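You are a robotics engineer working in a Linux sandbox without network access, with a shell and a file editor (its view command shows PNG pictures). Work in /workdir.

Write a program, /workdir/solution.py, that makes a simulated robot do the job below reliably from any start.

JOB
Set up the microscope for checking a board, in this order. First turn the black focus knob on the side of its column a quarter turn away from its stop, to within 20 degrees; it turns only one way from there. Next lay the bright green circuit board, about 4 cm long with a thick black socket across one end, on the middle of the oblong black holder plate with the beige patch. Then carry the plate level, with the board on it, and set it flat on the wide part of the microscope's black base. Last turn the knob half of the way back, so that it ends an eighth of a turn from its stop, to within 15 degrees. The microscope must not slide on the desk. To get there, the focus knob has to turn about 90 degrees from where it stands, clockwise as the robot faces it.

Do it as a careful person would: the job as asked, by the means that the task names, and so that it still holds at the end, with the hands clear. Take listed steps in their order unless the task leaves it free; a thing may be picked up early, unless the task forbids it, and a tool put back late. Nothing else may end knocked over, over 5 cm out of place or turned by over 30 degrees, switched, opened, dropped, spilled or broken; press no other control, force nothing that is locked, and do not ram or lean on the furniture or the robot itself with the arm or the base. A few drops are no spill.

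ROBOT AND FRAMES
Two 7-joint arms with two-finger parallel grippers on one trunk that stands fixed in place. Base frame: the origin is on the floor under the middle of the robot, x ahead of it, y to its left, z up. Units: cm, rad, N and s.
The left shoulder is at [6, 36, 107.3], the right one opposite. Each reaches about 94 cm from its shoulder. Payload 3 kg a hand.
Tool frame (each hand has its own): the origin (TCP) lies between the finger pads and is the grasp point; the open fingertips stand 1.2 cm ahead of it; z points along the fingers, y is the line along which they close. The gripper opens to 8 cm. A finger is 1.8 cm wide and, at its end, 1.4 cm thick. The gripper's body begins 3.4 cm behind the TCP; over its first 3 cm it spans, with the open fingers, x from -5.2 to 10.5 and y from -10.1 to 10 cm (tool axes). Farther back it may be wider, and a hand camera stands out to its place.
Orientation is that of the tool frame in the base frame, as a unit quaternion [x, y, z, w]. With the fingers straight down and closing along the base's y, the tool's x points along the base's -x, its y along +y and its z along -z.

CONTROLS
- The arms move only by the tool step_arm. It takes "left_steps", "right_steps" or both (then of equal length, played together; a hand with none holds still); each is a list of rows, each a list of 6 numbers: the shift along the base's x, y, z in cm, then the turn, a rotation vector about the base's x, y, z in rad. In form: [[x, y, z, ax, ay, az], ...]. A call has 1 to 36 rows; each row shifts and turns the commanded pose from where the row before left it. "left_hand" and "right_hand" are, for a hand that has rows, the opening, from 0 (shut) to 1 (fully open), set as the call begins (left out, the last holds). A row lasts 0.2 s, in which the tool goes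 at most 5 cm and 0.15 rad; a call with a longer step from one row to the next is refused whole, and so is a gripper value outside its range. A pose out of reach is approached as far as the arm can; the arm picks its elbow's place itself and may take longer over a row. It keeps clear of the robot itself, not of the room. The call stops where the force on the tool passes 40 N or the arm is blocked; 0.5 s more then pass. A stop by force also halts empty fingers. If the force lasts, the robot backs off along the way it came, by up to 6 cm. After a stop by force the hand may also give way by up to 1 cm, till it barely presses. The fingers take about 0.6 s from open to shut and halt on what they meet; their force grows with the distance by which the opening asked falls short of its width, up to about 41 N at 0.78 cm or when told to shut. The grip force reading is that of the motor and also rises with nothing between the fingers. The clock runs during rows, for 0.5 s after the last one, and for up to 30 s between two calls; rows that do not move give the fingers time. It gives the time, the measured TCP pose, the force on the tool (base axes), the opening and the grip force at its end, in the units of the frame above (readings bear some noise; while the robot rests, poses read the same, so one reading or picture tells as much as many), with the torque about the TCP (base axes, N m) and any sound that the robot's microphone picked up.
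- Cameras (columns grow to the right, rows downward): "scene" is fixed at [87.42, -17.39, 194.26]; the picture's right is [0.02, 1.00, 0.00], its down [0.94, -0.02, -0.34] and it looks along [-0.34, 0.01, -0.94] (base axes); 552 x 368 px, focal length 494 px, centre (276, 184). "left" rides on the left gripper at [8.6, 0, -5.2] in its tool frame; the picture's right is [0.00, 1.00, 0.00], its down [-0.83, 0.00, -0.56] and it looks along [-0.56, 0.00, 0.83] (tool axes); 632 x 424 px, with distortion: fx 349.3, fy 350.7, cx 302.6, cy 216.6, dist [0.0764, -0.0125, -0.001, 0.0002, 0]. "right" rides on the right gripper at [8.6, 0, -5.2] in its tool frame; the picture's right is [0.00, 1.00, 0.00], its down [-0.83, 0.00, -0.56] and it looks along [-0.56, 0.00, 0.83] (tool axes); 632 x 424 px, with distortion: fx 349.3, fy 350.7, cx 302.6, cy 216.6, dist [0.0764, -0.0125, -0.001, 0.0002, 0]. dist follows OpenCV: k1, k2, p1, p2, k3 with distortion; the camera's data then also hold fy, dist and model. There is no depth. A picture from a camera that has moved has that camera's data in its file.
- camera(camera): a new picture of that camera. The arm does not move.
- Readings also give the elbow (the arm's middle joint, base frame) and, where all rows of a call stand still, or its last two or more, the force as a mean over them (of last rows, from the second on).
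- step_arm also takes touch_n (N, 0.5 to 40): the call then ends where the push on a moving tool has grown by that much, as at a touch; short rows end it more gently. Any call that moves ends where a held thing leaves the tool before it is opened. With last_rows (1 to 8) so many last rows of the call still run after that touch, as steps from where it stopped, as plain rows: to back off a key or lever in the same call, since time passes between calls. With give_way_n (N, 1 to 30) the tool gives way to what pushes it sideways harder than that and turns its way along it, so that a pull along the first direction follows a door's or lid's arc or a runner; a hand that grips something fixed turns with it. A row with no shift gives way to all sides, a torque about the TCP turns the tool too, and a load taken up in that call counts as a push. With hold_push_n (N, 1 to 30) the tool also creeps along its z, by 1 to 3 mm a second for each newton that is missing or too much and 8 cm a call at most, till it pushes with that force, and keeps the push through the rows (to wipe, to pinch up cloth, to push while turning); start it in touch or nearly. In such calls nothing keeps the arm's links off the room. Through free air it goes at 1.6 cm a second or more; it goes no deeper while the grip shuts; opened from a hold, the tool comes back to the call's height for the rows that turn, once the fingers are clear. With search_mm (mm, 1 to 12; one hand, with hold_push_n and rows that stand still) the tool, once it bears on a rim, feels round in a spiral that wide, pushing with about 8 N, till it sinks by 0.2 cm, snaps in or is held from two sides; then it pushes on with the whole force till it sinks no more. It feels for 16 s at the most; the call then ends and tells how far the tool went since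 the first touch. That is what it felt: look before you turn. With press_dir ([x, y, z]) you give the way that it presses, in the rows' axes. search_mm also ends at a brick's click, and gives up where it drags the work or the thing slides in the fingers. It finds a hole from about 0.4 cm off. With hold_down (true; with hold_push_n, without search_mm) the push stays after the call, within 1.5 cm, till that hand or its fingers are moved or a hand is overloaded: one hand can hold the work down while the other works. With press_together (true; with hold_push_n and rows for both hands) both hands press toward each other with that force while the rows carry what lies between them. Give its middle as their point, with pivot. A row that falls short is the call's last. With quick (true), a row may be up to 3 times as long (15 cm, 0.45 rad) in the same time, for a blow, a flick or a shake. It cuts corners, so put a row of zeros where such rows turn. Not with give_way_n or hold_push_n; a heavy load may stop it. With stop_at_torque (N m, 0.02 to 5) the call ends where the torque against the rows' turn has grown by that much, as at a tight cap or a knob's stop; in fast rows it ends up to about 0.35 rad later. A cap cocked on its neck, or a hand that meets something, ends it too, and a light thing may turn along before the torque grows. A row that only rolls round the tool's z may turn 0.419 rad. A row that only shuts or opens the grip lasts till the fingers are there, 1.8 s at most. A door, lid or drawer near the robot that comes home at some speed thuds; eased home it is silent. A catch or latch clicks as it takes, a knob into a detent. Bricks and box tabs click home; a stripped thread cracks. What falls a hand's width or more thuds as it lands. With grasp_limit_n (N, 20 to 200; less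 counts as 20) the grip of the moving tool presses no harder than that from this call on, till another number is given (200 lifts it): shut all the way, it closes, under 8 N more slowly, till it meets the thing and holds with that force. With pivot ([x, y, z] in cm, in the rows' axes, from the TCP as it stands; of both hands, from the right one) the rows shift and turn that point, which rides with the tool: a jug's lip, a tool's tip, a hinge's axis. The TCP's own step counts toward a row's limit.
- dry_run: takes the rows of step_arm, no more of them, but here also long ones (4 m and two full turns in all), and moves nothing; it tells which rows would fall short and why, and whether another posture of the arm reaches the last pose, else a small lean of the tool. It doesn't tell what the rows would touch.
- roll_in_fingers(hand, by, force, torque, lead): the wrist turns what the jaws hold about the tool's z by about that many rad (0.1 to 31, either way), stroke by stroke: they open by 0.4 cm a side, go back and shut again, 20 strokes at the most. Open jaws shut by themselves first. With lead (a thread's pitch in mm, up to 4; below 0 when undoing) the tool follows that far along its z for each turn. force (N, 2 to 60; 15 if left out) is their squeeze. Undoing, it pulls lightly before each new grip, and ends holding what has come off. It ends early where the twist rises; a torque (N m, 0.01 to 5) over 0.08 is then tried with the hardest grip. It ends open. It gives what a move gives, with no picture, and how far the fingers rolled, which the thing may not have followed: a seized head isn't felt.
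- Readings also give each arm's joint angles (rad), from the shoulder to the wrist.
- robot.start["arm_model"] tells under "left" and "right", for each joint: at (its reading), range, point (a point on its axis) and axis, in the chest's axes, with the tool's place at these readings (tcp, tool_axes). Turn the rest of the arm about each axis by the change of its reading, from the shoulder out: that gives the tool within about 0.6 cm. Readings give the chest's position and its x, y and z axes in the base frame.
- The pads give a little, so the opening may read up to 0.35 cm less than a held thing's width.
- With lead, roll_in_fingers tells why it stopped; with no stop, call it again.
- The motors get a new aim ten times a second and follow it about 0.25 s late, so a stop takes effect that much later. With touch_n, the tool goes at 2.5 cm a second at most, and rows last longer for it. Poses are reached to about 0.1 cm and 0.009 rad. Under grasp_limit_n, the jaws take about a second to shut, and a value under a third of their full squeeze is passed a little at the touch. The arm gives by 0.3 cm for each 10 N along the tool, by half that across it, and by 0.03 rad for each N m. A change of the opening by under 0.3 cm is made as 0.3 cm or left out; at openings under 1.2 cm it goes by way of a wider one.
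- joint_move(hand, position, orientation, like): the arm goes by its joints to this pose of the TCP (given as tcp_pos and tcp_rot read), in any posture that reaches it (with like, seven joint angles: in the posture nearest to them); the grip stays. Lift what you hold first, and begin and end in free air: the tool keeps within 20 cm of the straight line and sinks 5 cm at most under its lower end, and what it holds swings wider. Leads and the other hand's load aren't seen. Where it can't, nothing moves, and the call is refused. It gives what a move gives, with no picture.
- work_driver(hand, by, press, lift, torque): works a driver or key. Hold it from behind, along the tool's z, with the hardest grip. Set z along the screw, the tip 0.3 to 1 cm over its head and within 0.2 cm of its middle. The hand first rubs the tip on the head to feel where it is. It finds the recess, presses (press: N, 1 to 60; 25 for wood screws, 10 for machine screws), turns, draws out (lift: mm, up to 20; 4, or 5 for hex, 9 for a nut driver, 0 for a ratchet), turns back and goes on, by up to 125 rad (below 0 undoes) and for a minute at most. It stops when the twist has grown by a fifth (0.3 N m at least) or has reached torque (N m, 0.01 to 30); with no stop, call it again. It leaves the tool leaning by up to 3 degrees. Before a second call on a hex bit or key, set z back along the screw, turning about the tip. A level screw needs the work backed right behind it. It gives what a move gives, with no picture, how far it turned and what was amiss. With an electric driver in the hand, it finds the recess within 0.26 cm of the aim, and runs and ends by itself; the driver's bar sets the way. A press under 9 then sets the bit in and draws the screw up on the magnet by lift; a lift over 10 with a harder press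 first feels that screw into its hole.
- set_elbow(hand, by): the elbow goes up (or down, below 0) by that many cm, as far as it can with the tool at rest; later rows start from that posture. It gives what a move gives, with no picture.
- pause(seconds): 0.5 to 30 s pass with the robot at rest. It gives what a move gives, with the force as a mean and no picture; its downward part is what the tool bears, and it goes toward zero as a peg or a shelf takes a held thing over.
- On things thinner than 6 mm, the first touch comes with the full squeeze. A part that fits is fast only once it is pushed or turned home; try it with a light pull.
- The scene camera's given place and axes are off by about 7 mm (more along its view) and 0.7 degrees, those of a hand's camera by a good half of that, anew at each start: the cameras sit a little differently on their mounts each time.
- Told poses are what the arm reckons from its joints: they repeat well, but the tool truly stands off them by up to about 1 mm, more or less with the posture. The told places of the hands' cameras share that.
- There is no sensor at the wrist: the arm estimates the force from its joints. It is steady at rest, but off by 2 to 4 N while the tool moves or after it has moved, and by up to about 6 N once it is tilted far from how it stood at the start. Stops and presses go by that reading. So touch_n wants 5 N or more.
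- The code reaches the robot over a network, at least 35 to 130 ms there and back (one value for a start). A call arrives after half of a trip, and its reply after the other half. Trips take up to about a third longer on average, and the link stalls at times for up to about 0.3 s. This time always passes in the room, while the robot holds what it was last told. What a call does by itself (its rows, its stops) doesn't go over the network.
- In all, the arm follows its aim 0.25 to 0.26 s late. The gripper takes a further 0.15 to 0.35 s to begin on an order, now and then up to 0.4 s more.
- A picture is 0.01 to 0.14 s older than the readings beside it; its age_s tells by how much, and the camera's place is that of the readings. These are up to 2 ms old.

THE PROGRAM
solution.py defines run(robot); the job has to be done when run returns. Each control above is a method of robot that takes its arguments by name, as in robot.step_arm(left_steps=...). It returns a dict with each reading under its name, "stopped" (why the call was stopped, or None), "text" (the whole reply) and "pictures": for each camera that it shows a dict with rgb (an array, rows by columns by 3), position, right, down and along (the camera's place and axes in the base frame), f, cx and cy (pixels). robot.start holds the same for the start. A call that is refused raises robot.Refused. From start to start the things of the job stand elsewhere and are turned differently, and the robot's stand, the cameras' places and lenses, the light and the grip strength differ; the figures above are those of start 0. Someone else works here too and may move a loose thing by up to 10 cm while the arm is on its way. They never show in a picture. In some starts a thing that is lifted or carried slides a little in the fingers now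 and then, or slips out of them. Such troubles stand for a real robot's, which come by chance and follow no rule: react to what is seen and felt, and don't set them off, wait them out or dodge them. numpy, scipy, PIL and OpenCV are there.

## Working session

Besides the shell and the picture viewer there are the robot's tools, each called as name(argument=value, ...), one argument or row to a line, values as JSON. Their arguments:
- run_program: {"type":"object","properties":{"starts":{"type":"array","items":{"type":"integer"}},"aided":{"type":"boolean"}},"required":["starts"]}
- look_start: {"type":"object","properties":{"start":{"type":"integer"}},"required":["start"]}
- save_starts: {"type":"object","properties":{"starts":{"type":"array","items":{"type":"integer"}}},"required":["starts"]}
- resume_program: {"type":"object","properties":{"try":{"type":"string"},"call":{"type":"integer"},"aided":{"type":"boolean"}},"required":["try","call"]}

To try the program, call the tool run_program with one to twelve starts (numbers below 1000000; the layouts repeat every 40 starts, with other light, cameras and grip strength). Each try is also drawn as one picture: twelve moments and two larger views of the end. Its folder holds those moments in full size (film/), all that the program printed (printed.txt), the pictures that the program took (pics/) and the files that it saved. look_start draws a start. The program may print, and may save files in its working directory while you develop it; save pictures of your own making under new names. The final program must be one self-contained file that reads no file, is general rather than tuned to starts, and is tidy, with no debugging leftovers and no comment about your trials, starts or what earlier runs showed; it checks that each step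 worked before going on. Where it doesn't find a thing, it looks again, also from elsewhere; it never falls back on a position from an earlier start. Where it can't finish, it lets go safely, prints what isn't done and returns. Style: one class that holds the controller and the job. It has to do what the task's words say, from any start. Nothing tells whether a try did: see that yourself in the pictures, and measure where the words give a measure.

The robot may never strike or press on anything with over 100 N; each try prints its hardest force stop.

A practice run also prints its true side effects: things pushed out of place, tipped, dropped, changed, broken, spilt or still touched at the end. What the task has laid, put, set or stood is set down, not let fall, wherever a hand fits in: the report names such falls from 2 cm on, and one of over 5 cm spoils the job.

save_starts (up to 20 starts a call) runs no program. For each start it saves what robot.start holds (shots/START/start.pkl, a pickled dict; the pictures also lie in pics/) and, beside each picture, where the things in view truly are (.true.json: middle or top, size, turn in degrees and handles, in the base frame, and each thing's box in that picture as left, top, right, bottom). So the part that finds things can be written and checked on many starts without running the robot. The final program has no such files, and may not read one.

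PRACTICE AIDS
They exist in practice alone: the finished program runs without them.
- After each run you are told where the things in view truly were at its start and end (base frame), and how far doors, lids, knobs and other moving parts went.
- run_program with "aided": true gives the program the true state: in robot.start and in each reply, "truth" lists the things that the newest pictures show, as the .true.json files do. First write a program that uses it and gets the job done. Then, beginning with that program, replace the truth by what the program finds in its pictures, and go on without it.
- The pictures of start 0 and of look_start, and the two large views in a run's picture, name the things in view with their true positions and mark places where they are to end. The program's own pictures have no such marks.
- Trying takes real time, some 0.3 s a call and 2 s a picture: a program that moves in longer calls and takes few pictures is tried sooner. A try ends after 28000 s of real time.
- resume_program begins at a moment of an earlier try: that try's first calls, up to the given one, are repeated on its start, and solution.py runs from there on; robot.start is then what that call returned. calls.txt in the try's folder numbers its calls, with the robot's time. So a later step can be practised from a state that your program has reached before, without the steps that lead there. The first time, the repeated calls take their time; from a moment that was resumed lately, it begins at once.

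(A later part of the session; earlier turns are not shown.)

```bash
cd /workdir/dev && sed -n 1,360p p3_job.py
```

```text
# ---------------------------------------------------------------- the controller and the job

class MicroscopeSetup:
    """Controls the robot and does the job."""

    def __init__(self, robot):
        self.robot, self.readings = robot, robot.start
        self.random = np.random.default_rng(0)
        self.arms = {hand: read_arm(robot.start, hand) for hand in HANDS}
        self.rests = {hand: self.joints(hand) for hand in HANDS}
        self.mounts = {}
        self.working = None         # the hand that is away from its rest
        self.holding = None         # what it holds
        self.desk = self.desk_half = self.clutter = self.clutter_corner = None
        self.desk_height = USUAL_DESK_HEIGHT
        self.walls = []
        self.microscope, self.rise, self.knob_degrees = None, 0.0, 0.0
        self.microscope_parts = microscope_parts()
        self.plate = SimpleNamespace(name="holder plate", parts=plate_parts(), pattern=PLATE_PATTERN,
                                     half=PLATE_SIZE[:2] / 2, cell=0.5, pose=None, sure=False)
        self.board = SimpleNamespace(name="circuit board", parts=board_parts(), pattern=BOARD_PATTERN,
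                                     half=np.array([2.1, 1.9]), cell=0.25, pose=None, sure=False)

    def run(self):
        steps = [("find the things", self.survey),
                 ("turn the knob a quarter turn", lambda: self.turn_knob(90)),
                 ("put the board on the plate and the plate on the base", self.load_microscope),
                 ("turn the knob half of the way back", lambda: self.turn_knob(45)),
                 ("take the hands clear", self.rest)]
        for done, (_, step) in enumerate(steps):
            try:
                step()
            except (RuntimeError, self.robot.Refused) as trouble:
                self.let_go()
                print(f"Not done, as {trouble}: " + "; ".join(name for name, _ in steps[done:]))
                return
        print("The microscope is set up.")

    # ------------------------------------------------------------ readings and motions

    def call(self, control, **arguments):
        """Uses a control that gives readings; tells whether it ran to its end."""
        self.readings = getattr(self.robot, control)(**arguments)
        return not self.readings["stopped"]

    def tool(self, hand):
        return pose(self.readings[hand + "_tcp_pos"],
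                    Rotation.from_quat(self.readings[hand + "_tcp_rot"]).as_rotvec())

    def joints(self, hand):
        return np.array(self.readings[hand + "_joint angles"])

    def opening(self, hand):
        return self.readings[hand + "_grip_width"]

    def rows(self, goals, step, turn):
        """Rows that lead the working hand through some poses."""
        path = between(np.array([[self.tool(self.working), *goals]]), step, turn)[0][0]
        return np.hstack(difference(path[:-1], path[1:])).tolist()

    def move(self, *goals, step=2.5, turn=0.1, **options):
        """Leads the working hand through some poses; tells whether it got to the last."""
        rows = self.rows(goals, step, turn)
        for first in range(0, len(rows), 36):
            if not self.call("step_arm", **{self.working + "_steps": rows[first:first + 36]}, **options):
                return False
        distance, angle = gap(self.tool(self.working), goals[-1])
        return distance < 0.8 and angle < 0.07

    def set_fingers(self, opening, force=200):
        self.call("step_arm", grasp_limit_n=force, **{self.working + "_steps": [STILL] * 5,
                                                      self.working + "_hand": opening / FULL_OPENING})

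    def touch_down(self, depth):
        """Lowers the hand gently until it touches, by some depth at most; how far it went."""
        start = self.tool(self.working)
        self.move(shifted(start, -depth * Z), step=0.1, touch_n=6)
        return start[2, 3] - self.tool(self.working)[2, 3]

    def travel(self, hand, goal):
        """Takes an arm to a posture on a clear route, with the other arm at rest."""
        if self.working not in (None, hand):
            self.rest()
        self.working = hand
        for _ in range(4):
            try:
                if all(self.assume(posture) for posture in self.route(hand, goal)):
                    return
            except self.robot.Refused:
                continue
        raise RuntimeError(f"the {hand} arm finds no clear route")

    def assume(self, posture):
        tool = forward(self.arms[self.working], posture[None])[0][0]
        return self.call("joint_move", hand=self.working, position=tool[:3, 3].tolist(),
                         orientation=Rotation.from_matrix(tool[:3, :3]).as_quat().tolist(),
                         like=posture.tolist()) and np.abs(self.joints(self.working) - posture).max() < 0.3

    def rest(self):
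        if self.working:
            self.travel(self.working, self.rests[self.working])
        self.working = None

    def let_go(self):
        """Sets down whatever is held, opens the hand and draws it back."""
        if self.holding:
            if self.holding != "knob":
                self.touch_down(self.tool(self.working)[2, 3] - self.desk_height)
            self.set_fingers(FULL_OPENING)
            self.holding = None
            self.move(backed(self.tool(self.working)), touch_n=10)

    # ------------------------------------------------------------ keeping clear

    def to_things(self, points):
        """Distance of points from the wall and from all that stands tall on the desk."""
        distance = np.full(points.shape[:-1], 99.0)
        for wall in self.walls:
            distance = np.minimum(distance, points @ wall[:3] + wall[3])
        if self.clutter is None:
            return np.minimum(distance, to_box(carry(inverse(self.desk), points), 0,
                                               [*self.desk_half, TALLEST]))
        local = carry(inverse(self.microscope), points)
        near = np.hypot(local[..., 0] - 7, local[..., 1]) < 28
        distance[near] = np.minimum(distance[near], to_microscope(local[near], self.rise))
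        return np.minimum(distance, ndimage.map_coordinates(
            self.clutter, np.moveaxis(points - self.clutter_corner, -1, 0), order=1, cval=99))

    def to_obstacles(self, hand, points):
        """Distance of points of an arm from all but the desk top, the resting arm included."""
        distances = [self.to_things(points)]
        if self.microscope is not None:
            local = carry(inverse(self.microscope), points)
            distances += [np.maximum(outside_base(local), local[..., 2] - BASE_TOP),
                          to_box(local, KNOB + self.rise * Z, [2.1, 0.6, 2.1])]
        other = HANDS[hand == "left"]
        tool, joints, _ = forward(self.arms[other], self.rests[other][None])
        shoulder, elbow, wrist = joints[0, [1, 3, 4]]
        chain = [shoulder - 33 * Z, shoulder, elbow, wrist, backed(tool[0], 5)[:3, 3]]
        return np.min(distances + [to_rod(points, start, end, 11.5)
                                   for start, end in zip(chain, chain[1:])], 0)

    def hand_clearance(self, hand, tools):
        """How far a hand at some poses stays from obstacles, and from the desk top."""
        middles, radii = carry(tools, HAND_SPHERES[:, :3]), HAND_SPHERES[:, 3]
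        shoulder = self.arms[hand].points[1]
        distance = np.minimum(self.to_obstacles(hand, middles),
                              to_rod(middles, shoulder - 33 * Z, shoulder + 10 * Z, 9))
        return (distance - radii).min(-1), (middles[..., 2] - radii).min(-1) - self.desk_height

    def link_clearance(self, hand, points, axes):
        middles = link_spheres(self.arms[hand], points, axes)
        distance = np.minimum(self.to_obstacles(hand, middles), middles[..., 2] - self.desk_height)
        return (distance - LINK_RADII).min(-1)

    def clearance(self, hand, postures):
        """How far the whole arm stays from everything in each of some postures."""
        tools, points, axes = forward(self.arms[hand], postures)
        fingers = finger_spheres(self.opening(hand))
        tips = carry(tools, fingers[:, :3])
        to_tips = np.minimum(self.to_obstacles(hand, tips), tips[..., 2] - self.desk_height)
        return np.min([*self.hand_clearance(hand, tools), self.link_clearance(hand, points, axes),
                       (to_tips - fingers[:, 3]).min(-1)], 0)

    def route(self, hand, goal):
        """Postures, close together, by which an arm gets to a goal well clear of everything."""
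        arm, start = self.arms[hand], self.joints(hand)
        ends = self.clearance(hand, np.array([start, goal])).min()
        for count, spread, margin in ((1, 0, 5), (80, 0.4, 4), (80, 0.6, 3), (160, 0.9, 2)):
            shares = self.random.uniform([0, 0.5], [0.5, 1], (count, 2))[..., None]
            detours = self.random.normal(0, spread, (count, 2, 7)) * self.random.random((count, 1, 1))
            vias = np.clip(start + shares * (goal - start) + detours, arm.low + 0.1, arm.high - 0.1)
            corners = np.concatenate([np.tile(start, (count, 1, 1)), vias,
                                      np.tile(goal, (count, 1, 1))], 1)
            postures = np.linspace(corners[:, :-1], corners[:, 1:], 20, axis=2)
            clear = self.clearance(hand, postures.reshape(-1, 7)).reshape(count, -1)
            costs = (np.linalg.norm(np.diff(corners, axis=1), axis=2).sum(1)
                     + 30 * shortfall(clear, 7).mean(1))
            costs[clear.min(1) < min(margin, ends - 0.3)] = np.inf
            if np.isfinite(costs.min()):
                best = corners[costs.argmin()] if spread else [start, goal]
                return [posture for here, there in zip(best, best[1:]) for posture in
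                        np.linspace(here, there, int(np.abs(there - here).max() / 0.6) + 2)[1:]]
        raise RuntimeError(f"the {hand} arm finds no clear route")

    # ------------------------------------------------------------ choosing a way

    def plan(self, ways, from_here=False):
        """The best of some ways (key poses and a cost each) with its hand and first posture."""
        paths, marks = between(np.array([way.keys for way in ways]), 4, 0.25)
        common = np.array([way.cost for way in ways]) + self.load_costs(ways, paths, marks)
        best = SimpleNamespace(cost=np.inf)
        for hand in [self.working] if from_here else HANDS:
            wrists = paths[..., :3, 3] - 20.7 * paths[..., :3, 2]
            stretch = np.linalg.norm(wrists - self.arms[hand].points[1], axis=-1).max(1)
            usable = np.flatnonzero((stretch < REACH) & np.isfinite(common))
            costs = np.full(len(ways), np.inf)
            for some in np.array_split(usable, len(usable) // 60 + 1):
                costs[some] = (common[some] + self.hand_costs(hand, paths[some])
                               + 3 * shortfall(REACH - stretch[some], 8)
                               + 0.5 * (self.working not in (None, hand)))
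            order = np.argsort(costs)[:np.isfinite(costs).sum()]
            for first in range(0, len(order), 30):
                some = order[first:first + 30]
                if costs[some[0]] + 0.5 > best.cost:
                    break
                totals, postures = self.arm_costs(hand, paths[some], from_here)
                totals += costs[some, None]
                k, seed = np.unravel_index(totals.argmin(), totals.shape)
                if totals[k, seed] < best.cost:
                    best = SimpleNamespace(**{**vars(ways[some[k]]), "cost": totals[k, seed],
                                              "hand": hand, "posture": postures[k, seed]})
        return best if np.isfinite(best.cost) else None

    def load_costs(self, ways, paths, marks):
        """Costs for a carried thing that comes near other things or leaves the desk top."""
        if not hasattr(ways[0], "load"):
            return 0
        first, last = ways[0].carried
        points = carry(paths[:, marks[first]:marks[last] + 1],
                       np.array([way.load for way in ways])[:, None])
        clear = self.to_things(points).min((1, 2))
        inside = self.desk_half - np.abs(carry(inverse(self.desk), points.mean(2))[..., :2])
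        return np.where(clear < 0.6, np.inf,
                        3 * shortfall(clear, 3) + 3 * shortfall(np.maximum(inside.min((1, 2)), -2), 5))

    def hand_costs(self, hand, paths):
        """Costs for paths on which the hand comes near things."""
        if not len(paths):
            return 0
        body, desk = (clear.min(1) for clear in self.hand_clearance(hand, paths))
        fingers = finger_spheres(FULL_OPENING)
        tips = (self.to_things(carry(paths, fingers[:, :3])) - fingers[:, 3]).min((1, 2))
        return np.where((body < 0.4) | (desk < 1) | (tips < 0.2), np.inf,
                        6 * shortfall(body, 2.5) + shortfall(body, 6) + 2 * shortfall(desk, 3))

    def arm_costs(self, hand, paths, from_here):
        """Follows paths from several first postures each; gives the costs and those postures."""
        arm, now = self.arms[hand], self.joints(hand)
        seeds = 1 if from_here else 16
        paths = np.repeat(paths, seeds, 0)
        first = np.tile(now, (len(paths), 1))
        if not from_here:
            x, y = (paths[:, 0, :2, 3] - arm.points[1, :2]).T
            guesses = self.random.uniform([-0.6, -0.3, -0.8, 1.2, -2.2, 0.3, arm.low[6]],
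                                          [0.6, 1.0, 0.8, 2.3, 2.2, 2.2, arm.high[6]], first.shape)
            guesses[:, 0] -= arm.side * np.arctan2(y, x)
            guesses[::seeds] = now
            first = solve(arm, paths[:, 0], guesses, 40)[0]
        low = np.maximum(arm.low, [-9, -9, -9, 0.5, -9, -9, -9])
        high = np.minimum(arm.high, [9, 9, 9, 9, 9, 2.8, 9])
        costs = 0.12 * np.linalg.norm(first - now, axis=1) + 0.3 * first[:, 2] ** 2
        margin, clear = np.full((2, len(paths)), np.inf)
        postures, alive = first.copy(), np.arange(len(paths))
        for k in range(paths.shape[1]):
            reached, miss = solve(arm, paths[alive, k], postures[alive], 5)
            swing = np.abs(reached - postures[alive]).max(1)
            postures[alive] = reached
            costs[alive] += 0.1 * swing + 2 * np.maximum(swing - 0.28, 0)
            margin[alive] = np.minimum(margin[alive], np.minimum(reached - low, high - reached).min(1))
            clear[alive] = np.minimum(clear[alive], self.link_clearance(hand, *forward(arm, reached)[1:]))
            failed = (miss > 0.2) | (swing > 0.5) | (margin[alive] < 0.08) | (clear[alive] < 1.5)
            costs[alive[failed]] = np.inf
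            alive = alive[~failed]
            if not len(alive):
                break
        costs += 4 * shortfall(margin, 0.5) + 4 * shortfall(clear, 7)
        return costs.reshape(-1, seeds), first.reshape(-1, seeds, 7)

    # ------------------------------------------------------------ looking

    def view(self, name, picture):
        """A picture with its camera's best known pose and a mask of what the robot leaves open."""
        frame = facing(picture["position"], picture["along"], picture["down"])
        view = SimpleNamespace(
            frame=frame, focal=np.array([picture["f"], picture.get("fy", picture["f"])]),
            centre=np.array([picture["cx"], picture["cy"]]), dist=picture.get("dist", np.zeros(5)),
            smooth=cv2.GaussianBlur(picture["rgb"].astype(np.float32), (0, 0), 0.8),
            colours=colour_maps(picture["rgb"]), open=np.ones(picture["rgb"].shape[:2], np.float32),
            doubt=np.diag(np.array([0.7, 0.7, 1.2, 0.012, 0.012, 0.012]) ** 2))
        if name in HANDS:
            self.calibrate(name, view)
            mount = self.mounts[name]
            tool = frame @ inverse(mount.told)
            tool[:3, 3] = self.tool(name)[:3, 3]
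            view.frame = tool @ mount.true
            view.doubt = mount.doubt + np.diag(np.repeat([0.05, 0.002], 3) ** 2)
            hide(view, [carry(tool, finger) for finger in finger_corners(self.opening(name))])
        for hand in HANDS:
            if hand != name:
                tool, points, axes = forward(self.arms[hand], self.joints(hand)[None])
                middles = np.vstack([link_spheres(self.arms[hand], points, axes)[0],
                                     carry(tool[0], HAND_SPHERES[:, :3])])
                radii = 1.25 * np.r_[LINK_RADII, HAND_SPHERES[:, 3]]
                hide(view, middles[:, None] + radii[:, None, None] * BALL)
        return view

    def calibrate(self, hand, view):
        """Measures how a camera sits on its hand, from its first few views of the open fingers."""
        mount = self.mounts.setdefault(hand, SimpleNamespace(
            told=inverse(self.tool(hand)) @ view.frame, views=[]))
        if len(mount.views) < 5 and self.opening(hand) > FULL_OPENING - 0.1:
            mount.views.append(view)
            mount.true, mount.doubt = fit_mount(mount.views, mount.told)

    def look(self, camera=None):
        self.call("pause", seconds=0.5)
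        camera = camera or self.working
        return self.view(camera, self.robot.camera(camera=camera)["pictures"][camera])

    def go_and_look(self, target, distance, elevation, azimuth, baseline=0):
        """Views of a target from about this direction: a stereo pair if there is a baseline."""
        ways = []
        for farther, steeper, aside, upright in product((0, 8), (-15, 0, 15), range(-60, 61, 20), (1, -1)):
            slope, yaw = np.radians(elevation + steeper), azimuth + np.radians(aside)
            out = np.array([np.cos(yaw), np.sin(yaw), 0])
            along, down = np.cos(slope) * out - np.sin(slope) * Z, np.sin(slope) * out + np.cos(slope) * Z
            camera = facing(target - (distance + farther) * along, along, upright * down)
            tool = camera @ inverse(self.mounts["left"].told)
            ways.append(SimpleNamespace(
                keys=[shifted(tool, side * baseline / 2 * camera[:3, 0]) for side in (-1, 1)],
                cost=farther / 8 + abs(steeper) / 20 + (aside / 30) ** 2 + (upright < 0)))
        way = self.plan(ways)
        if way is None:
            return []
        self.travel(way.hand, way.posture)
        views = [self.look()]
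        if baseline and self.move(way.keys[1]):
            views.append(self.look())
        return views

    def scan(self, elevation, offset):
        """Stereo pairs from places along the desk."""
        stations = np.arange(-1, 2) * self.desk_half[0] / 2 + offset
        pairs = [self.go_and_look(carry(self.desk, np.array([x, -1, 0]))[0], 58, elevation,
                                  heading(self.desk) + np.pi / 2, baseline=8) for x in stations]
        return [pair for pair in pairs if len(pair) == 2]

    def survey(self):
        """Finds the desk, the wall, the microscope, the clutter, the plate and the board."""
        first = [self.view(name, picture) for name, picture in self.robot.start["pictures"].items()]
        self.desk, self.desk_half = fit_desk(first, self.desk_height)
        self.suppose_walls()
        for hand in HANDS:
            self.choose_rest(hand)
            self.travel(hand, self.rests[hand])
            self.working = None
        pairs = []
        for elevation, offset in ((62, 0), (50, 15), (75, -15)):
            pairs += self.scan(elevation, offset)
            views = [pair[0] for pair in pairs]
            if self.find_microscope(views + first) and len(pairs) > 1:
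                break
        else:
            raise RuntimeError("the microscope was not found")
        self.walls = [wall for wall in self.walls
                      if wall @ self.microscope[:, 3] < self.desk_half[0]]
        for thing in (self.plate, self.board):
```

```bash
cd /workdir/dev && sed -n 360,700p p3_job.py; cat tail.py; cat short.sh replay.py util.py t4.py
```

```text
        for thing in (self.plate, self.board):
            self.locate(thing, views, self.desk[:3, 3], self.desk_half[0])
        self.map_clutter(np.vstack([stereo_points(*map(self.without_microscope, pair))
                                    for pair in pairs]))

    def map_clutter(self, points):
        """Keeps those stereo points that stand up from the desk and belong to no known thing."""
        local = carry(inverse(self.microscope), points)
        strange = (to_microscope(local, 0) > 3.5) & (outside_base(local) > 1.5)
        for thing in (self.plate, self.board):
            if thing.sure:
                strange &= to_box(carry(inverse(thing.pose), points), 0, [*thing.half, 3]) > 1
        self.clutter_corner = np.r_[self.desk[:2, 3] - 80, self.desk_height]
        self.clutter = clutter_distances(points[strange] - self.clutter_corner, (160, 160, 45))

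    def without_microscope(self, view):
        """A copy of a view in which the microscope hides what lies behind it, but for its base."""
        view = SimpleNamespace(**{**vars(view), "open": view.open.copy()})
        hide(view, [carry(self.microscope, part.corners + part.rises * self.rise * Z)
                    for part in self.microscope_parts[1:]])
        return view

    def suppose_walls(self):
        """Takes a wall to stand at each end of the desk that the robot does not reach beyond."""
        shoulders = np.array([arm.points[1] for arm in self.arms.values()])
        for side in (-1, 1):
            inward = side * self.desk[:3, 0]
            wall = np.r_[inward, self.desk_half[0] - inward @ self.desk[:3, 3]]
            if (shoulders @ inward + wall[3]).min() > 12:
                self.walls.append(wall)

    def choose_rest(self, hand):
        """Picks a folded posture for an arm, as far to its own side as the wall lets it."""
        postures = np.array([[swing, -0.85, 0, 2.3, 0, 1.69, 0] for swing in (0, 0.2, 0.4, 0.6, 0.8)])
        self.rests[hand] = postures[np.minimum(self.clearance(hand, postures), 7).argmax()]

    def find_microscope(self, views):
        guesses = match_pattern(views, MICROSCOPE_PATTERN, self.desk[:3, 3], self.desk_half[0], 1.0, 2)
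        fits = [fit_shape(self.microscope_parts, guess, 0, [2, 2, 1, 0.02, 0.02, 0.15, 0.01], views,
                          np.geomspace(3.5, 0.3, 12)) for _, guess in guesses]
        frame, _, share = max(fits, key=lambda fit: fit[2])
        if share > 0.55:
            self.microscope, self.desk_height = frame, frame[2, 3]
        return share > 0.55

    def support(self, thing, frame):
        """The height of what a thing at some place lies on."""
        plate = self.plate
        if thing is not plate and plate.pose is not None:
            if (np.abs((inverse(plate.pose) @ frame)[:2, 3]) < plate.half).all():
                return plate.pose[2, 3] + PLATE_SIZE[2]
        on_base = outside_base((inverse(self.microscope) @ frame)[:3, 3]) < 0
        return self.microscope[2, 3] + BASE_TOP if on_base else self.desk_height

    def locate(self, thing, views, middle, reach):
        """Measures a loose thing's pose if the views show it within reach of a middle."""
        views = [self.without_microscope(view) for view in views]
        guesses = [] if thing.pose is None else [thing.pose]
        for _, guess in match_pattern(views, thing.pattern, middle, reach, thing.cell, 3):
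            eye = min((view.frame[:3, 3] for view in views),
                      key=lambda place: np.linalg.norm(place - guess[:3, 3]))
            ray = eye - guess[:3, 3]
            guesses.append(shifted(guess, ray * (self.support(thing, guess) - guess[2, 3]) / ray[2]))
        best, thing.sure = 0, False
        for guess in guesses:
            if likeness(views, thing.pattern, guess) < 0.45:
                continue
            frame, _, share = fit_shape(thing.parts, guess, 0, [1, 1, 0.15, 0.02, 0.02, 0.2, 1], views,
                                        np.geomspace(1, 0.1, 9))
            colours = likeness(views, thing.pattern, frame)
            if share > 0.3 and colours > 0.55 and share + 2 * colours > best:
                best, thing.pose, thing.sure = share + 2 * colours, frame, True
        return thing.sure

    def find(self, thing):
        """Makes sure of a thing's pose: where it was last, else all over the desk."""
        for aside, elevation in ((0, 60), (0.8, 45), (-0.8, 45)):
            if thing.sure:
                return
            if thing.pose is not None:
                place = thing.pose[:3, 3]
                azimuth = heading(self.desk) + np.pi / 2
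                if outside_base((inverse(self.microscope) @ thing.pose)[:3, 3]) < 0:
                    azimuth, elevation = heading(self.microscope) + np.pi, 35
                views = self.go_and_look(place, 32, elevation, azimuth + aside)
                if views and self.locate(thing, views, place, 22):
                    return
            views = [pair[0] for pair in self.scan(elevation + 5, 20 * aside)]
            if views:
                self.locate(thing, views, self.desk[:3, 3], self.desk_half[0])
        if not thing.sure:
            raise RuntimeError(f"the {thing.name} was not found")

    # ------------------------------------------------------------ the knob

    def at_knob(self, grip, degrees):
        """The tool's pose for a grip on the knob after turning it by some more degrees."""
        rise = self.rise + degrees * RISE_PER_DEGREE
        return self.microscope @ pose(KNOB + rise * Z, -np.radians(degrees) * Y) @ grip

    def knob_ways(self, missing, strokes):
        """Ways to make the first of some equal strokes."""
        ways, degrees = [], missing / strokes
        for lean, roll, standoff in product(range(-75, 76, 15), range(0, 360, 15), (HOVER, 5)):
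            grip = backed(pose(turn=np.radians(roll) * Y) @ facing([0, 0, 0], Y, Z)
                          @ pose(turn=np.radians(lean) * Y), 0.3)
            start = self.at_knob(grip, 0)
            ways.append(SimpleNamespace(
                keys=[backed(start, standoff), start, self.at_knob(grip, degrees)], grip=grip,
                degrees=degrees, standoff=standoff,
                cost=(lean / 40) ** 2 + (HOVER - standoff) / 4 + 1.2 * (strokes - 1)))
        return ways

    def turn_knob(self, goal):
        """Turns the knob to some degrees from its stop, in as few strokes as the arms allow."""
        for _ in range(8):
            missing = goal - self.knob_degrees
            if abs(missing) < 6:
                return
            plans = [self.plan(self.knob_ways(missing, strokes)) for strokes in (1, 2, 3)
                     if strokes == 1 or abs(missing) / strokes > 20]
            if not any(plans):
                raise RuntimeError("no grip reaches the knob")
            self.stroke(min(filter(None, plans), key=lambda way: way.cost))
        raise RuntimeError("the knob does not follow the hand")

    def stroke(self, way):
        """Grips and turns the knob once, and sees from the rise of the head how far it went."""
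        self.travel(way.hand, way.posture)
        self.set_fingers(FULL_OPENING)
        lookout = self.tool(way.hand)
        frame, _, share = fit_shape(self.microscope_parts, self.microscope, self.rise,
                                    [0.4, 0.4, 0.3, 0.01, 0.01, 0.02, 0.05], [self.look()],
                                    np.geomspace(1, 0.1, 9))
        if share < 0.4:
            self.find_microscope(self.go_and_look(frame[:3, 3] + 15 * Z, 45, 55,
                                                  heading(self.desk) + np.pi / 2, baseline=8))
            return
        self.microscope = frame
        start, end = self.at_knob(way.grip, 0), self.at_knob(way.grip, way.degrees)
        turned = 0
        if self.move(backed(start, way.standoff), start, step=1, touch_n=9):
            self.holding = "knob"
            self.set_fingers(0)
            if abs(self.opening(way.hand) - KNOB_WIDTH) < 0.3:
                self.move(end, turn=0.055, give_way_n=7)
                outward = -self.microscope[:3, 1]
                turned = np.degrees(difference(start, self.tool(way.hand))[1] @ outward)
            self.set_fingers(FULL_OPENING)
            self.holding = None
            self.move(shifted(start, turned * RISE_PER_DEGREE * Z))
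        self.move(lookout)
        view = self.look()
        fits = [fit_shape(self.microscope_parts, frame, self.rise + part * turned * RISE_PER_DEGREE,
                          [0.01, 0.01, 0.01, 0.001, 0.001, 0.001, 1], [view], np.geomspace(0.4, 0.1, 5))
                for part in (1, 0.5, 0)]
        _, rise, share = max(fits, key=lambda fit: fit[2])
        seen = (rise - self.rise) / RISE_PER_DEGREE
        self.knob_degrees += seen if share > 0.4 and abs(seen - turned) > 5 else turned
        self.rise = self.knob_degrees * RISE_PER_DEGREE

    # ------------------------------------------------------------ the board and the plate

    def board_offset(self):
        """How far the board lies from the middle of the plate's top."""
        place = (inverse(self.plate.pose) @ self.board.pose)[:3, 3]
        return np.linalg.norm(place - PLATE_MIDDLE)

    def plate_is_on_base(self):
        frame = inverse(self.microscope) @ self.plate.pose
        corners = carry(frame, lattice([-1, 1], [-1, 1], [0]) * PLATE_SIZE / 2)
        return (outside_base(corners).max() < -0.3 and abs(frame[0, 3] - PLATE_SPOT) < 2
                and np.abs(corners[:, 2] - BASE_TOP).max() < 0.7)

    def load_microscope(self):
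        """Works on until the board is seen on the plate's middle and the plate on the base."""
        for _ in range(14):
            self.find(self.plate)
            self.find(self.board)
            on_base = self.plate_is_on_base()
            if self.board_offset() > (1.3 if on_base else 0.8):
                if on_base:
                    self.carry_plate(self.desk_routes())
                else:
                    self.lay_board()
            elif not on_base:
                if not self.carry_plate(self.base_routes()):
                    self.carry_plate(self.desk_routes())
            else:
                return
        raise RuntimeError("the board and the plate do not stay as they are put")

    def carrying(self, thing, grip, route, cost):
        """A way to take a thing with a grip and to carry it through some of its poses."""
        keys = [place @ grip.tool for place in [thing.pose, *route]]
        rim = lattice([-1, -0.5, 0, 0.5, 1], [-1, 0, 1], [0]) * [*thing.half, 0]
        return SimpleNamespace(keys=[backed(keys[0]), *keys, backed(keys[-1])], grip=grip, route=route,
                               load=carry(inverse(grip.tool), rim), carried=(2, len(keys) - 1),
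                               cost=cost + grip.cost)

    def take(self, thing, way):
        """Goes down to a thing, looking on the way, and grips it unless it has been moved."""
        self.travel(way.hand, way.posture)
        self.set_fingers(way.grip.opening)
        planned = thing.pose
        for distance in (HOVER, 3.5):
            self.move(backed(thing.pose @ way.grip.tool, distance))
            self.locate(thing, [self.look()], thing.pose[:3, 3], 12)
            shift, turn = gap(planned, thing.pose)
            if not thing.sure or shift > 1.5 or turn > 0.2:
                self.move(way.keys[0])
                return False
        grasp = thing.pose @ way.grip.tool
        if self.move(shifted(grasp, Z), step=1, touch_n=8):
            above = 1 + way.grip.lift - self.touch_down(1.5 + way.grip.lift)
            if above < 0.45:
                self.move(shifted(grasp, (above * (above > -0.4)) * Z))
                self.set_fingers(0, way.grip.force)
                if abs(self.opening(way.hand) - way.grip.width) < 0.3:
                    self.holding, thing.sure = thing, False
                    return True
                self.set_fingers(way.grip.opening)
        self.move(backed(self.tool(way.hand)))
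        thing.sure = False
        return False

    def holds(self, grip):
        return abs(self.opening(self.working) - grip.width) < 0.3

    def put_down(self, thing, grip, place):
        """Sets the held thing down at a pose under it, lets go and sees where everything lies."""
        hand = self.working
        if self.holds(grip) and self.move(shifted(place @ grip.tool, 0.8 * Z), step=0.5, touch_n=7):
            self.touch_down(1.6)
        self.release(thing, grip)

    def release(self, thing, grip):
        rider = inverse(self.plate.pose) @ self.board.pose
        place = self.tool(self.working) @ inverse(grip.tool)
        thing.pose = level(place, self.support(thing, place))
        if thing is self.plate:
            self.board.pose = thing.pose @ rider
        self.set_fingers(grip.opening)
        self.holding = None
        self.move(backed(self.tool(self.working)), step=1)
        self.set_fingers(FULL_OPENING)
        view = self.look()
        for each in (self.plate, self.board):
            self.locate(each, [view], each.pose[:3, 3], 8)

    def board_ways(self):
        board, plate = self.board, self.plate
        grips = [top_grip(SOCKET, quarter * np.pi / 2, lean, SOCKET_SIZE[1 - quarter % 2],
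                          play=0.9, lift=0.2, force=20, cost=3 * (quarter % 2) + 5 * abs(lean))
                 for quarter in range(4) for lean in (0, -0.3, 0.3)]
        ways = []
        for grip, quarter, height in product(grips, range(4), (3, 12)):
            place = plate.pose @ pose(PLATE_MIDDLE, quarter * np.pi / 2 * Z)
            top = self.desk_height + height
            ways.append(self.carrying(board, grip, [level(board.pose, top), level(place, top), place],
                                      height / 3))
        return ways

    def lay_board(self):
        board, plate = self.board, self.plate
        way = self.plan(self.board_ways())
        if way is None:
            raise RuntimeError("no grip takes the board to the plate")
        if not self.take(board, way):
            return
        home, offset = board.pose, inverse(plate.pose) @ way.route[-1]
        if self.move(*way.keys[2:4], step=1.5):
            view = self.look()
            hide(view, [carry(way.route[1], np.vstack([part.corners for part in board.parts]))])
            if self.locate(plate, [view], plate.pose[:3, 3], 10):
                place = plate.pose @ offset
                if gap(place, way.route[-1])[0] < 2 and self.move(
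                        level(place, way.route[1][2, 3]) @ way.grip.tool):
                    return self.put_down(board, way.grip, place)
            if self.holds(way.grip):
                self.move(way.keys[2], step=1.5)
        self.put_down(board, way.grip, home)

    def base_routes(self):
        """Places for the plate on the base, each with a pose to come from and a cost."""
        routes = []
        for side, shift, (front, aside) in product((-1, 1), (0.8, 1.6), ((0, 20), (8, 15), (13, 0))):
            place = self.microscope @ pose([PLATE_SPOT, side * shift, BASE_TOP], side * np.pi / 2 * Z)
            entry = shifted(place, self.microscope[:3, :2] @ [front, side * aside])
            routes.append((place, entry, shift))
        return routes

    def desk_routes(self):
        raise RuntimeError("no grip takes the plate to the base")

    def plate_ways(self, routes):
        plate = self.plate
        height = self.microscope[2, 3] + BASE_TOP + 1.3
        lifted = level(plate.pose, height)
        ways = []
        for end, lean, (place, entry, cost) in product((0, 1), (0.3, 0.44), routes):
            flip = pose(turn=end * np.pi * Z)
            grip = top_grip(flip[:3, 0] * 5.8, end * np.pi, lean, PLATE_SIZE[1],
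                            play=1, lift=0.1, force=200, cost=0)
            place, entry = place @ flip, level(entry @ flip, height)
            turn = wrapped(heading(entry) - heading(lifted))
            for angle, detour in product({turn, turn - np.sign(turn) * 2 * np.pi}, (0, -8, 8)):
                if abs(angle) < 5:
                    middle = pose((lifted[:3, 3] + entry[:3, 3]) / 2 + detour * self.desk[:3, 1],
                                  (heading(lifted) + angle / 2) * Z)
                    length = gap(lifted, middle)[0] + gap(middle, entry)[0] + gap(entry, place)[0]
                    ways.append(self.carrying(plate, grip, [lifted, middle, entry, level(place, height), place],
                                              cost + length / 30 + abs(angle) / 4))
        return ways

    def carry_plate(self, routes):
        """Carries the plate on the best of some routes; False if the arms can do none of them."""
        plate = self.plate
        way = self.plan(self.plate_ways(routes))
        if way is None:
            return False
        if not self.take(plate, way):
            return True
        if self.move(way.keys[2], step=0.5) and self.move(*way.keys[3:5], step=1.5, turn=0.06):
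            self.look()
            if self.move(way.keys[5], step=1, touch_n=8):
                self.put_down(plate, way.grip, way.route[-1])
                return True
        if self.holds(way.grip):
            self.touch_down(4)
        self.release(plate, way.grip)
        return True


def run(robot):
    MicroscopeSetup(robot).run()


# ==== debugging tail (not part of the final program)
import pickle, time, traceback, functools
np.set_printoptions(precision=2, suppress=True, linewidth=200)
LOG = []
def _say(*a): LOG.append(" ".join(str(x) for x in a))
def _p(P): return "None" if P is None else f"({P[0,3]:.2f},{P[1,3]:.2f},{P[2,3]:.2f}|{np.degrees(heading(P)):.1f} t{np.degrees(np.arccos(min(1,abs(P[2,2])))):.1f})"
class _Recorder:
    def __init__(s, robot):
        s.robot, s.start, s.Refused, s.calls = robot, robot.start, robot.Refused, []
    def __getattr__(s, name):
        def f(**k):
            try: r = getattr(s.robot, name)(**k)
            except s.Refused as e:
                s.calls.append((name, k, e.args)); _say("REFUSED", name, e); raise
            s.calls.append((name, k, r))
            if r.get("stopped"): _say(f"  [{len(s.calls)}] stopped", name, {a: b for a, b in k.items() if "steps" not in a}, r["stopped"][:110])
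            if name == "camera" and r.get("truth"):
                T = r["truth"]; T = T["things"] if isinstance(T, dict) else T
                _say(f"  [{len(s.calls)}] pic", k["camera"], "truth:", [(t["name"][:7], t.get("centre"), t.get("yaw", t.get("now")), t.get("tilt")) for t in T if t["name"] in ("green test board", "black board holder", "focus knob")])
            elif name == "camera": _say(f"  [{len(s.calls)}] pic", k["camera"])
            return r
        return f
def _wrap(name, show):
    old = getattr(MicroscopeSetup, name)
    @functools.wraps(old)
    def new(self, *a, **k):
        t = time.process_time(); r = old(self, *a, **k); _say(f"{name} [{len(self.robot.calls)}] t={self.readings['time']:.0f} cpu={time.process_time()-t:.1f}", show(self, r, *a)); return r
    setattr(MicroscopeSetup, name, new)
def _way(w):
    if w is None: return "NONE"
    s = f"{w.hand} cost {w.cost:.2f} q {w.posture} first {w.keys[0][:3,3]} z {w.keys[0][:3,2]} x {w.keys[0][:3,0]}"
    if hasattr(w, "route"): s += f" width {w.grip.width} route " + " ".join(_p(p) for p in w.route)
    if hasattr(w, "degrees"): s += f" deg {w.degrees:.0f} standoff {w.standoff} lean {np.degrees(np.arcsin(w.grip[1,0])):.0f}"
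    return s
_wrap("plan", lambda s, r, w, *a: f"n={len(w)} " + _way(r))
_wrap("route", lambda s, r, h, g: f"{h} {len(r)} segments")
_wrap("locate", lambda s, r, t, *a: f"{t.name} {r} {_p(t.pose)}")
_wrap("find_microscope", lambda s, r, v: f"{r} {_p(s.microscope)}")
_wrap("stroke", lambda s, r, w: f"knob {s.knob_degrees:.1f} scope {_p(s.microscope)}")
_wrap("take", lambda s, r, t, w: f"{t.name} {r} width {s.opening(w.hand)}")
_wrap("touch_down", lambda s, r, d: f"{r:.2f} of {d:.2f} tcp {s.tool(s.working)[:3,3]}")
_wrap("survey", lambda s, r: f"desk {_p(s.desk)} {s.desk_half} walls {s.walls} rests {[q[0] for q in s.rests.values()]} mounts {[(inverse(m.told) @ m.true)[:3,3] for m in s.mounts.values()]}")
_fit = fit_shape
def fit_shape(parts, start, rise, *a):
    r = _fit(parts, start, rise, *a); _say(f"    fit n={len(parts)} {_p(start)} -> {_p(r[0])} rise {rise:.2f}->{r[1]:.3f} share {r[2]:.2f}", f"like {likeness(a[1], PLATE_PATTERN if len(parts) == 3 else BOARD_PATTERN, r[0]):.2f}" if len(parts) < 4 else ""); return r
def run(robot):
    rec = _Recorder(robot); job = MicroscopeSetup(rec)
    try: job.run()
    except Exception:
        _say(traceback.format_exc()); print(traceback.format_exc()[-600:])
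    finally:
        open("log.txt", "w").write("\n".join(LOG) + "\n")
        pickle.dump(dict(start=robot.start, calls=rec.calls), open("calls.pkl", "wb"))
#!/bin/bash
# compact log of a try
f=/workdir/runs/$(printf %03d ${1%_*})_start${1#*_}; echo "== $f"
grep -v "^route\|^    fit\|n=84\|n=528\|^  \[[0-9]*\] pic.*" $f/log.txt | sed 's/the force on the tool changed.*/touch/; s/np.float64//g; s/ first \[.*\] x \[[^]]*\]//' | cut -c1-${2:-210}
from util import *
import glob
def rundir(n): a,b=str(n).split('_'); return f'/workdir/runs/{int(a):03d}_start{b}'
def record(n): return pickle.load(open(rundir(n)+'/calls.pkl','rb'))
def views_of(n,upto=10**9):
    """job with calibrated mounts and {call number: view} for a recorded try"""
    d=record(n); j=MicroscopeSetup(SimpleNamespace(start=d['start'])); V={}
    for c,p in d['start']['pictures'].items(): V[c]=j.view(c,p)
    for i,(name,k,r) in enumerate(d['calls'][:upto],1):
        if not isinstance(r,dict): continue
        if name=='camera':
            v=V[i]=j.view(k['camera'],r['pictures'][k['camera']]); v.rgb=r['pictures'][k['camera']]['rgb']; v.name=k['camera']; v.readings=j.readings
            T=r.get('truth') or []; T=T['things'] if isinstance(T,dict) else T; v.truth={t['name']:t for t in T}
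        elif 'left_tcp_pos' in r: j.readings=r
    return j,V
import pickle,json,time,sys
from lib import *
from sheet import sheet,gam
np.set_printoptions(precision=2,suppress=True,linewidth=170)
def truth(s):
    T={}
    for c in ('scene','left','right'):
        for t in json.load(open(f'/workdir/shots/{s}/pics/000_{c}.true.json'))['things']: T.setdefault(t['name'],t)
    return T
def load(s): return pickle.load(open(f'/workdir/shots/{s}/start.pkl','rb'))
def true_scope(T):
    k=T['focus knob']; a=np.array(k['axis']); yaw=np.arctan2(a[1],a[0])+np.pi/2
    m=T['stereo microscope']; yaw=np.radians(m['yaw']); P=pose(m['centre'][:2]+[76],yaw*Z)@pose([-6.5,0,0]); return P
def true_thing(t):
    return pose(t['centre'][:2]+[t['foot_top_z'][0]],np.radians(t['yaw'])*Z)
def draw(view,parts,P,rise=0,im=None,col=(0,255,0)):
    im=np.ascontiguousarray(gam(view.smooth.clip(0,255),.7)) if im is None else im
    fr=inverse(P)@view.frame; pts,_,_,r,_=outline(parts,fr[:3,3],rise,view.focal[0])
    for u,v in project(view,pts+rise*r[:,None]*Z,fr): 
        if 0<=u<im.shape[1]-1 and 0<=v<im.shape[0]-1: im[int(round(v)),int(round(u))]=col
    return im
from util import *
pts,D=pickle.load(open('world.pkl','rb'))
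def world(s):
    d=load(s); T=truth(s); j=MicroscopeSetup(SimpleNamespace(start=d)); j.readings=dict(d); j.desk,j.desk_half=D[s]; j.suppose_walls()
    for h in HANDS:
        j.choose_rest(h); j.route(h,j.rests[h]); j.readings[h+'_joint angles']=j.rests[h]
    j.microscope=true_scope(T); j.walls=[w for w in j.walls if w@j.microscope[:,3]<j.desk_half[0]]
    j.plate.pose=true_thing(T['black board holder']); j.board.pose=true_thing(T['green test board'])
    j.map_clutter(carry(j.desk@pose([j.desk_half[0],-j.desk_half[1],0]),pts)); return j
def go(j,w):
    if j.working not in(None,w.hand):
        j.route(j.working,j.rests[j.working]); j.readings[j.working+'_joint angles']=j.rests[j.working]
    j.working=w.hand; r=j.route(w.hand,w.posture); 
    path=between(np.array([w.keys]),3,.15)[0][0]; q=w.posture[None]; Q=[]
    for P in path: q=solve(j.arms[w.hand],P[None],q,6)[0]; Q.append(q[0])
    Q=np.array(Q); a=j.arms[w.hand]; j.readings[w.hand+'_joint angles']=w.posture if hasattr(w,'degrees') else Q[-1]
    return f"{w.hand[0]} c{w.cost:.1f} seg{len(r)} h{j.hand_clearance(w.hand,path)[0].min():.1f} l{j.link_clearance(w.hand,*forward(a,Q)[1:]).min():.0f} m{np.minimum(Q-a.low,a.high-Q).min():.2f} q4 {Q[:,3].min():.2f}"
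def knob(j,deg):
    W=[(j.plan(j.knob_ways(deg,n)),n) for n in (1,2,3) if n==1 or abs(deg)/n>20]
    for w,n in sorted([x for x in W if x[0]],key=lambda x:x[0].cost):
        if w: return f"K/{n} {go(j,w)} lean{np.degrees(np.arcsin(w.grip[1,0])):.0f} so{w.standoff:.0f}"
    return 'K NONE'
if __name__=='__main__':
  for s in eval(sys.argv[1]):
    t=time.time(); o=[]
    try:
        j=world(s); o.append(f"rest{j.rests['right'][0]}"); o.append(knob(j,90)); j.rise=1.5
        w=j.plan(j.board_ways()); o.append('B '+(go(j,w)+f' w{w.grip.width} g{w.grip.cost:.1f}' if w else 'NONE'))
        w=j.plan(j.plate_ways(j.base_routes())); 
        if w:
            e=(inverse(j.microscope)@w.route[2])[:2,3]; p=(inverse(j.microscope)@w.route[-1])[1,3]
        o.append('P '+(go(j,w)+f' t{np.degrees(np.arccos(-w.grip.tool[2,2])):.0f} e{e[0]:.0f},{e[1]:.0f} s{p:.1f}' if w else 'NONE'))
        o.append(knob(j,-45))
    except RuntimeError as e: o.append(str(e))
    print(s,' | '.join(o),f'{time.time()-t:.0f}s',flush=True)
```

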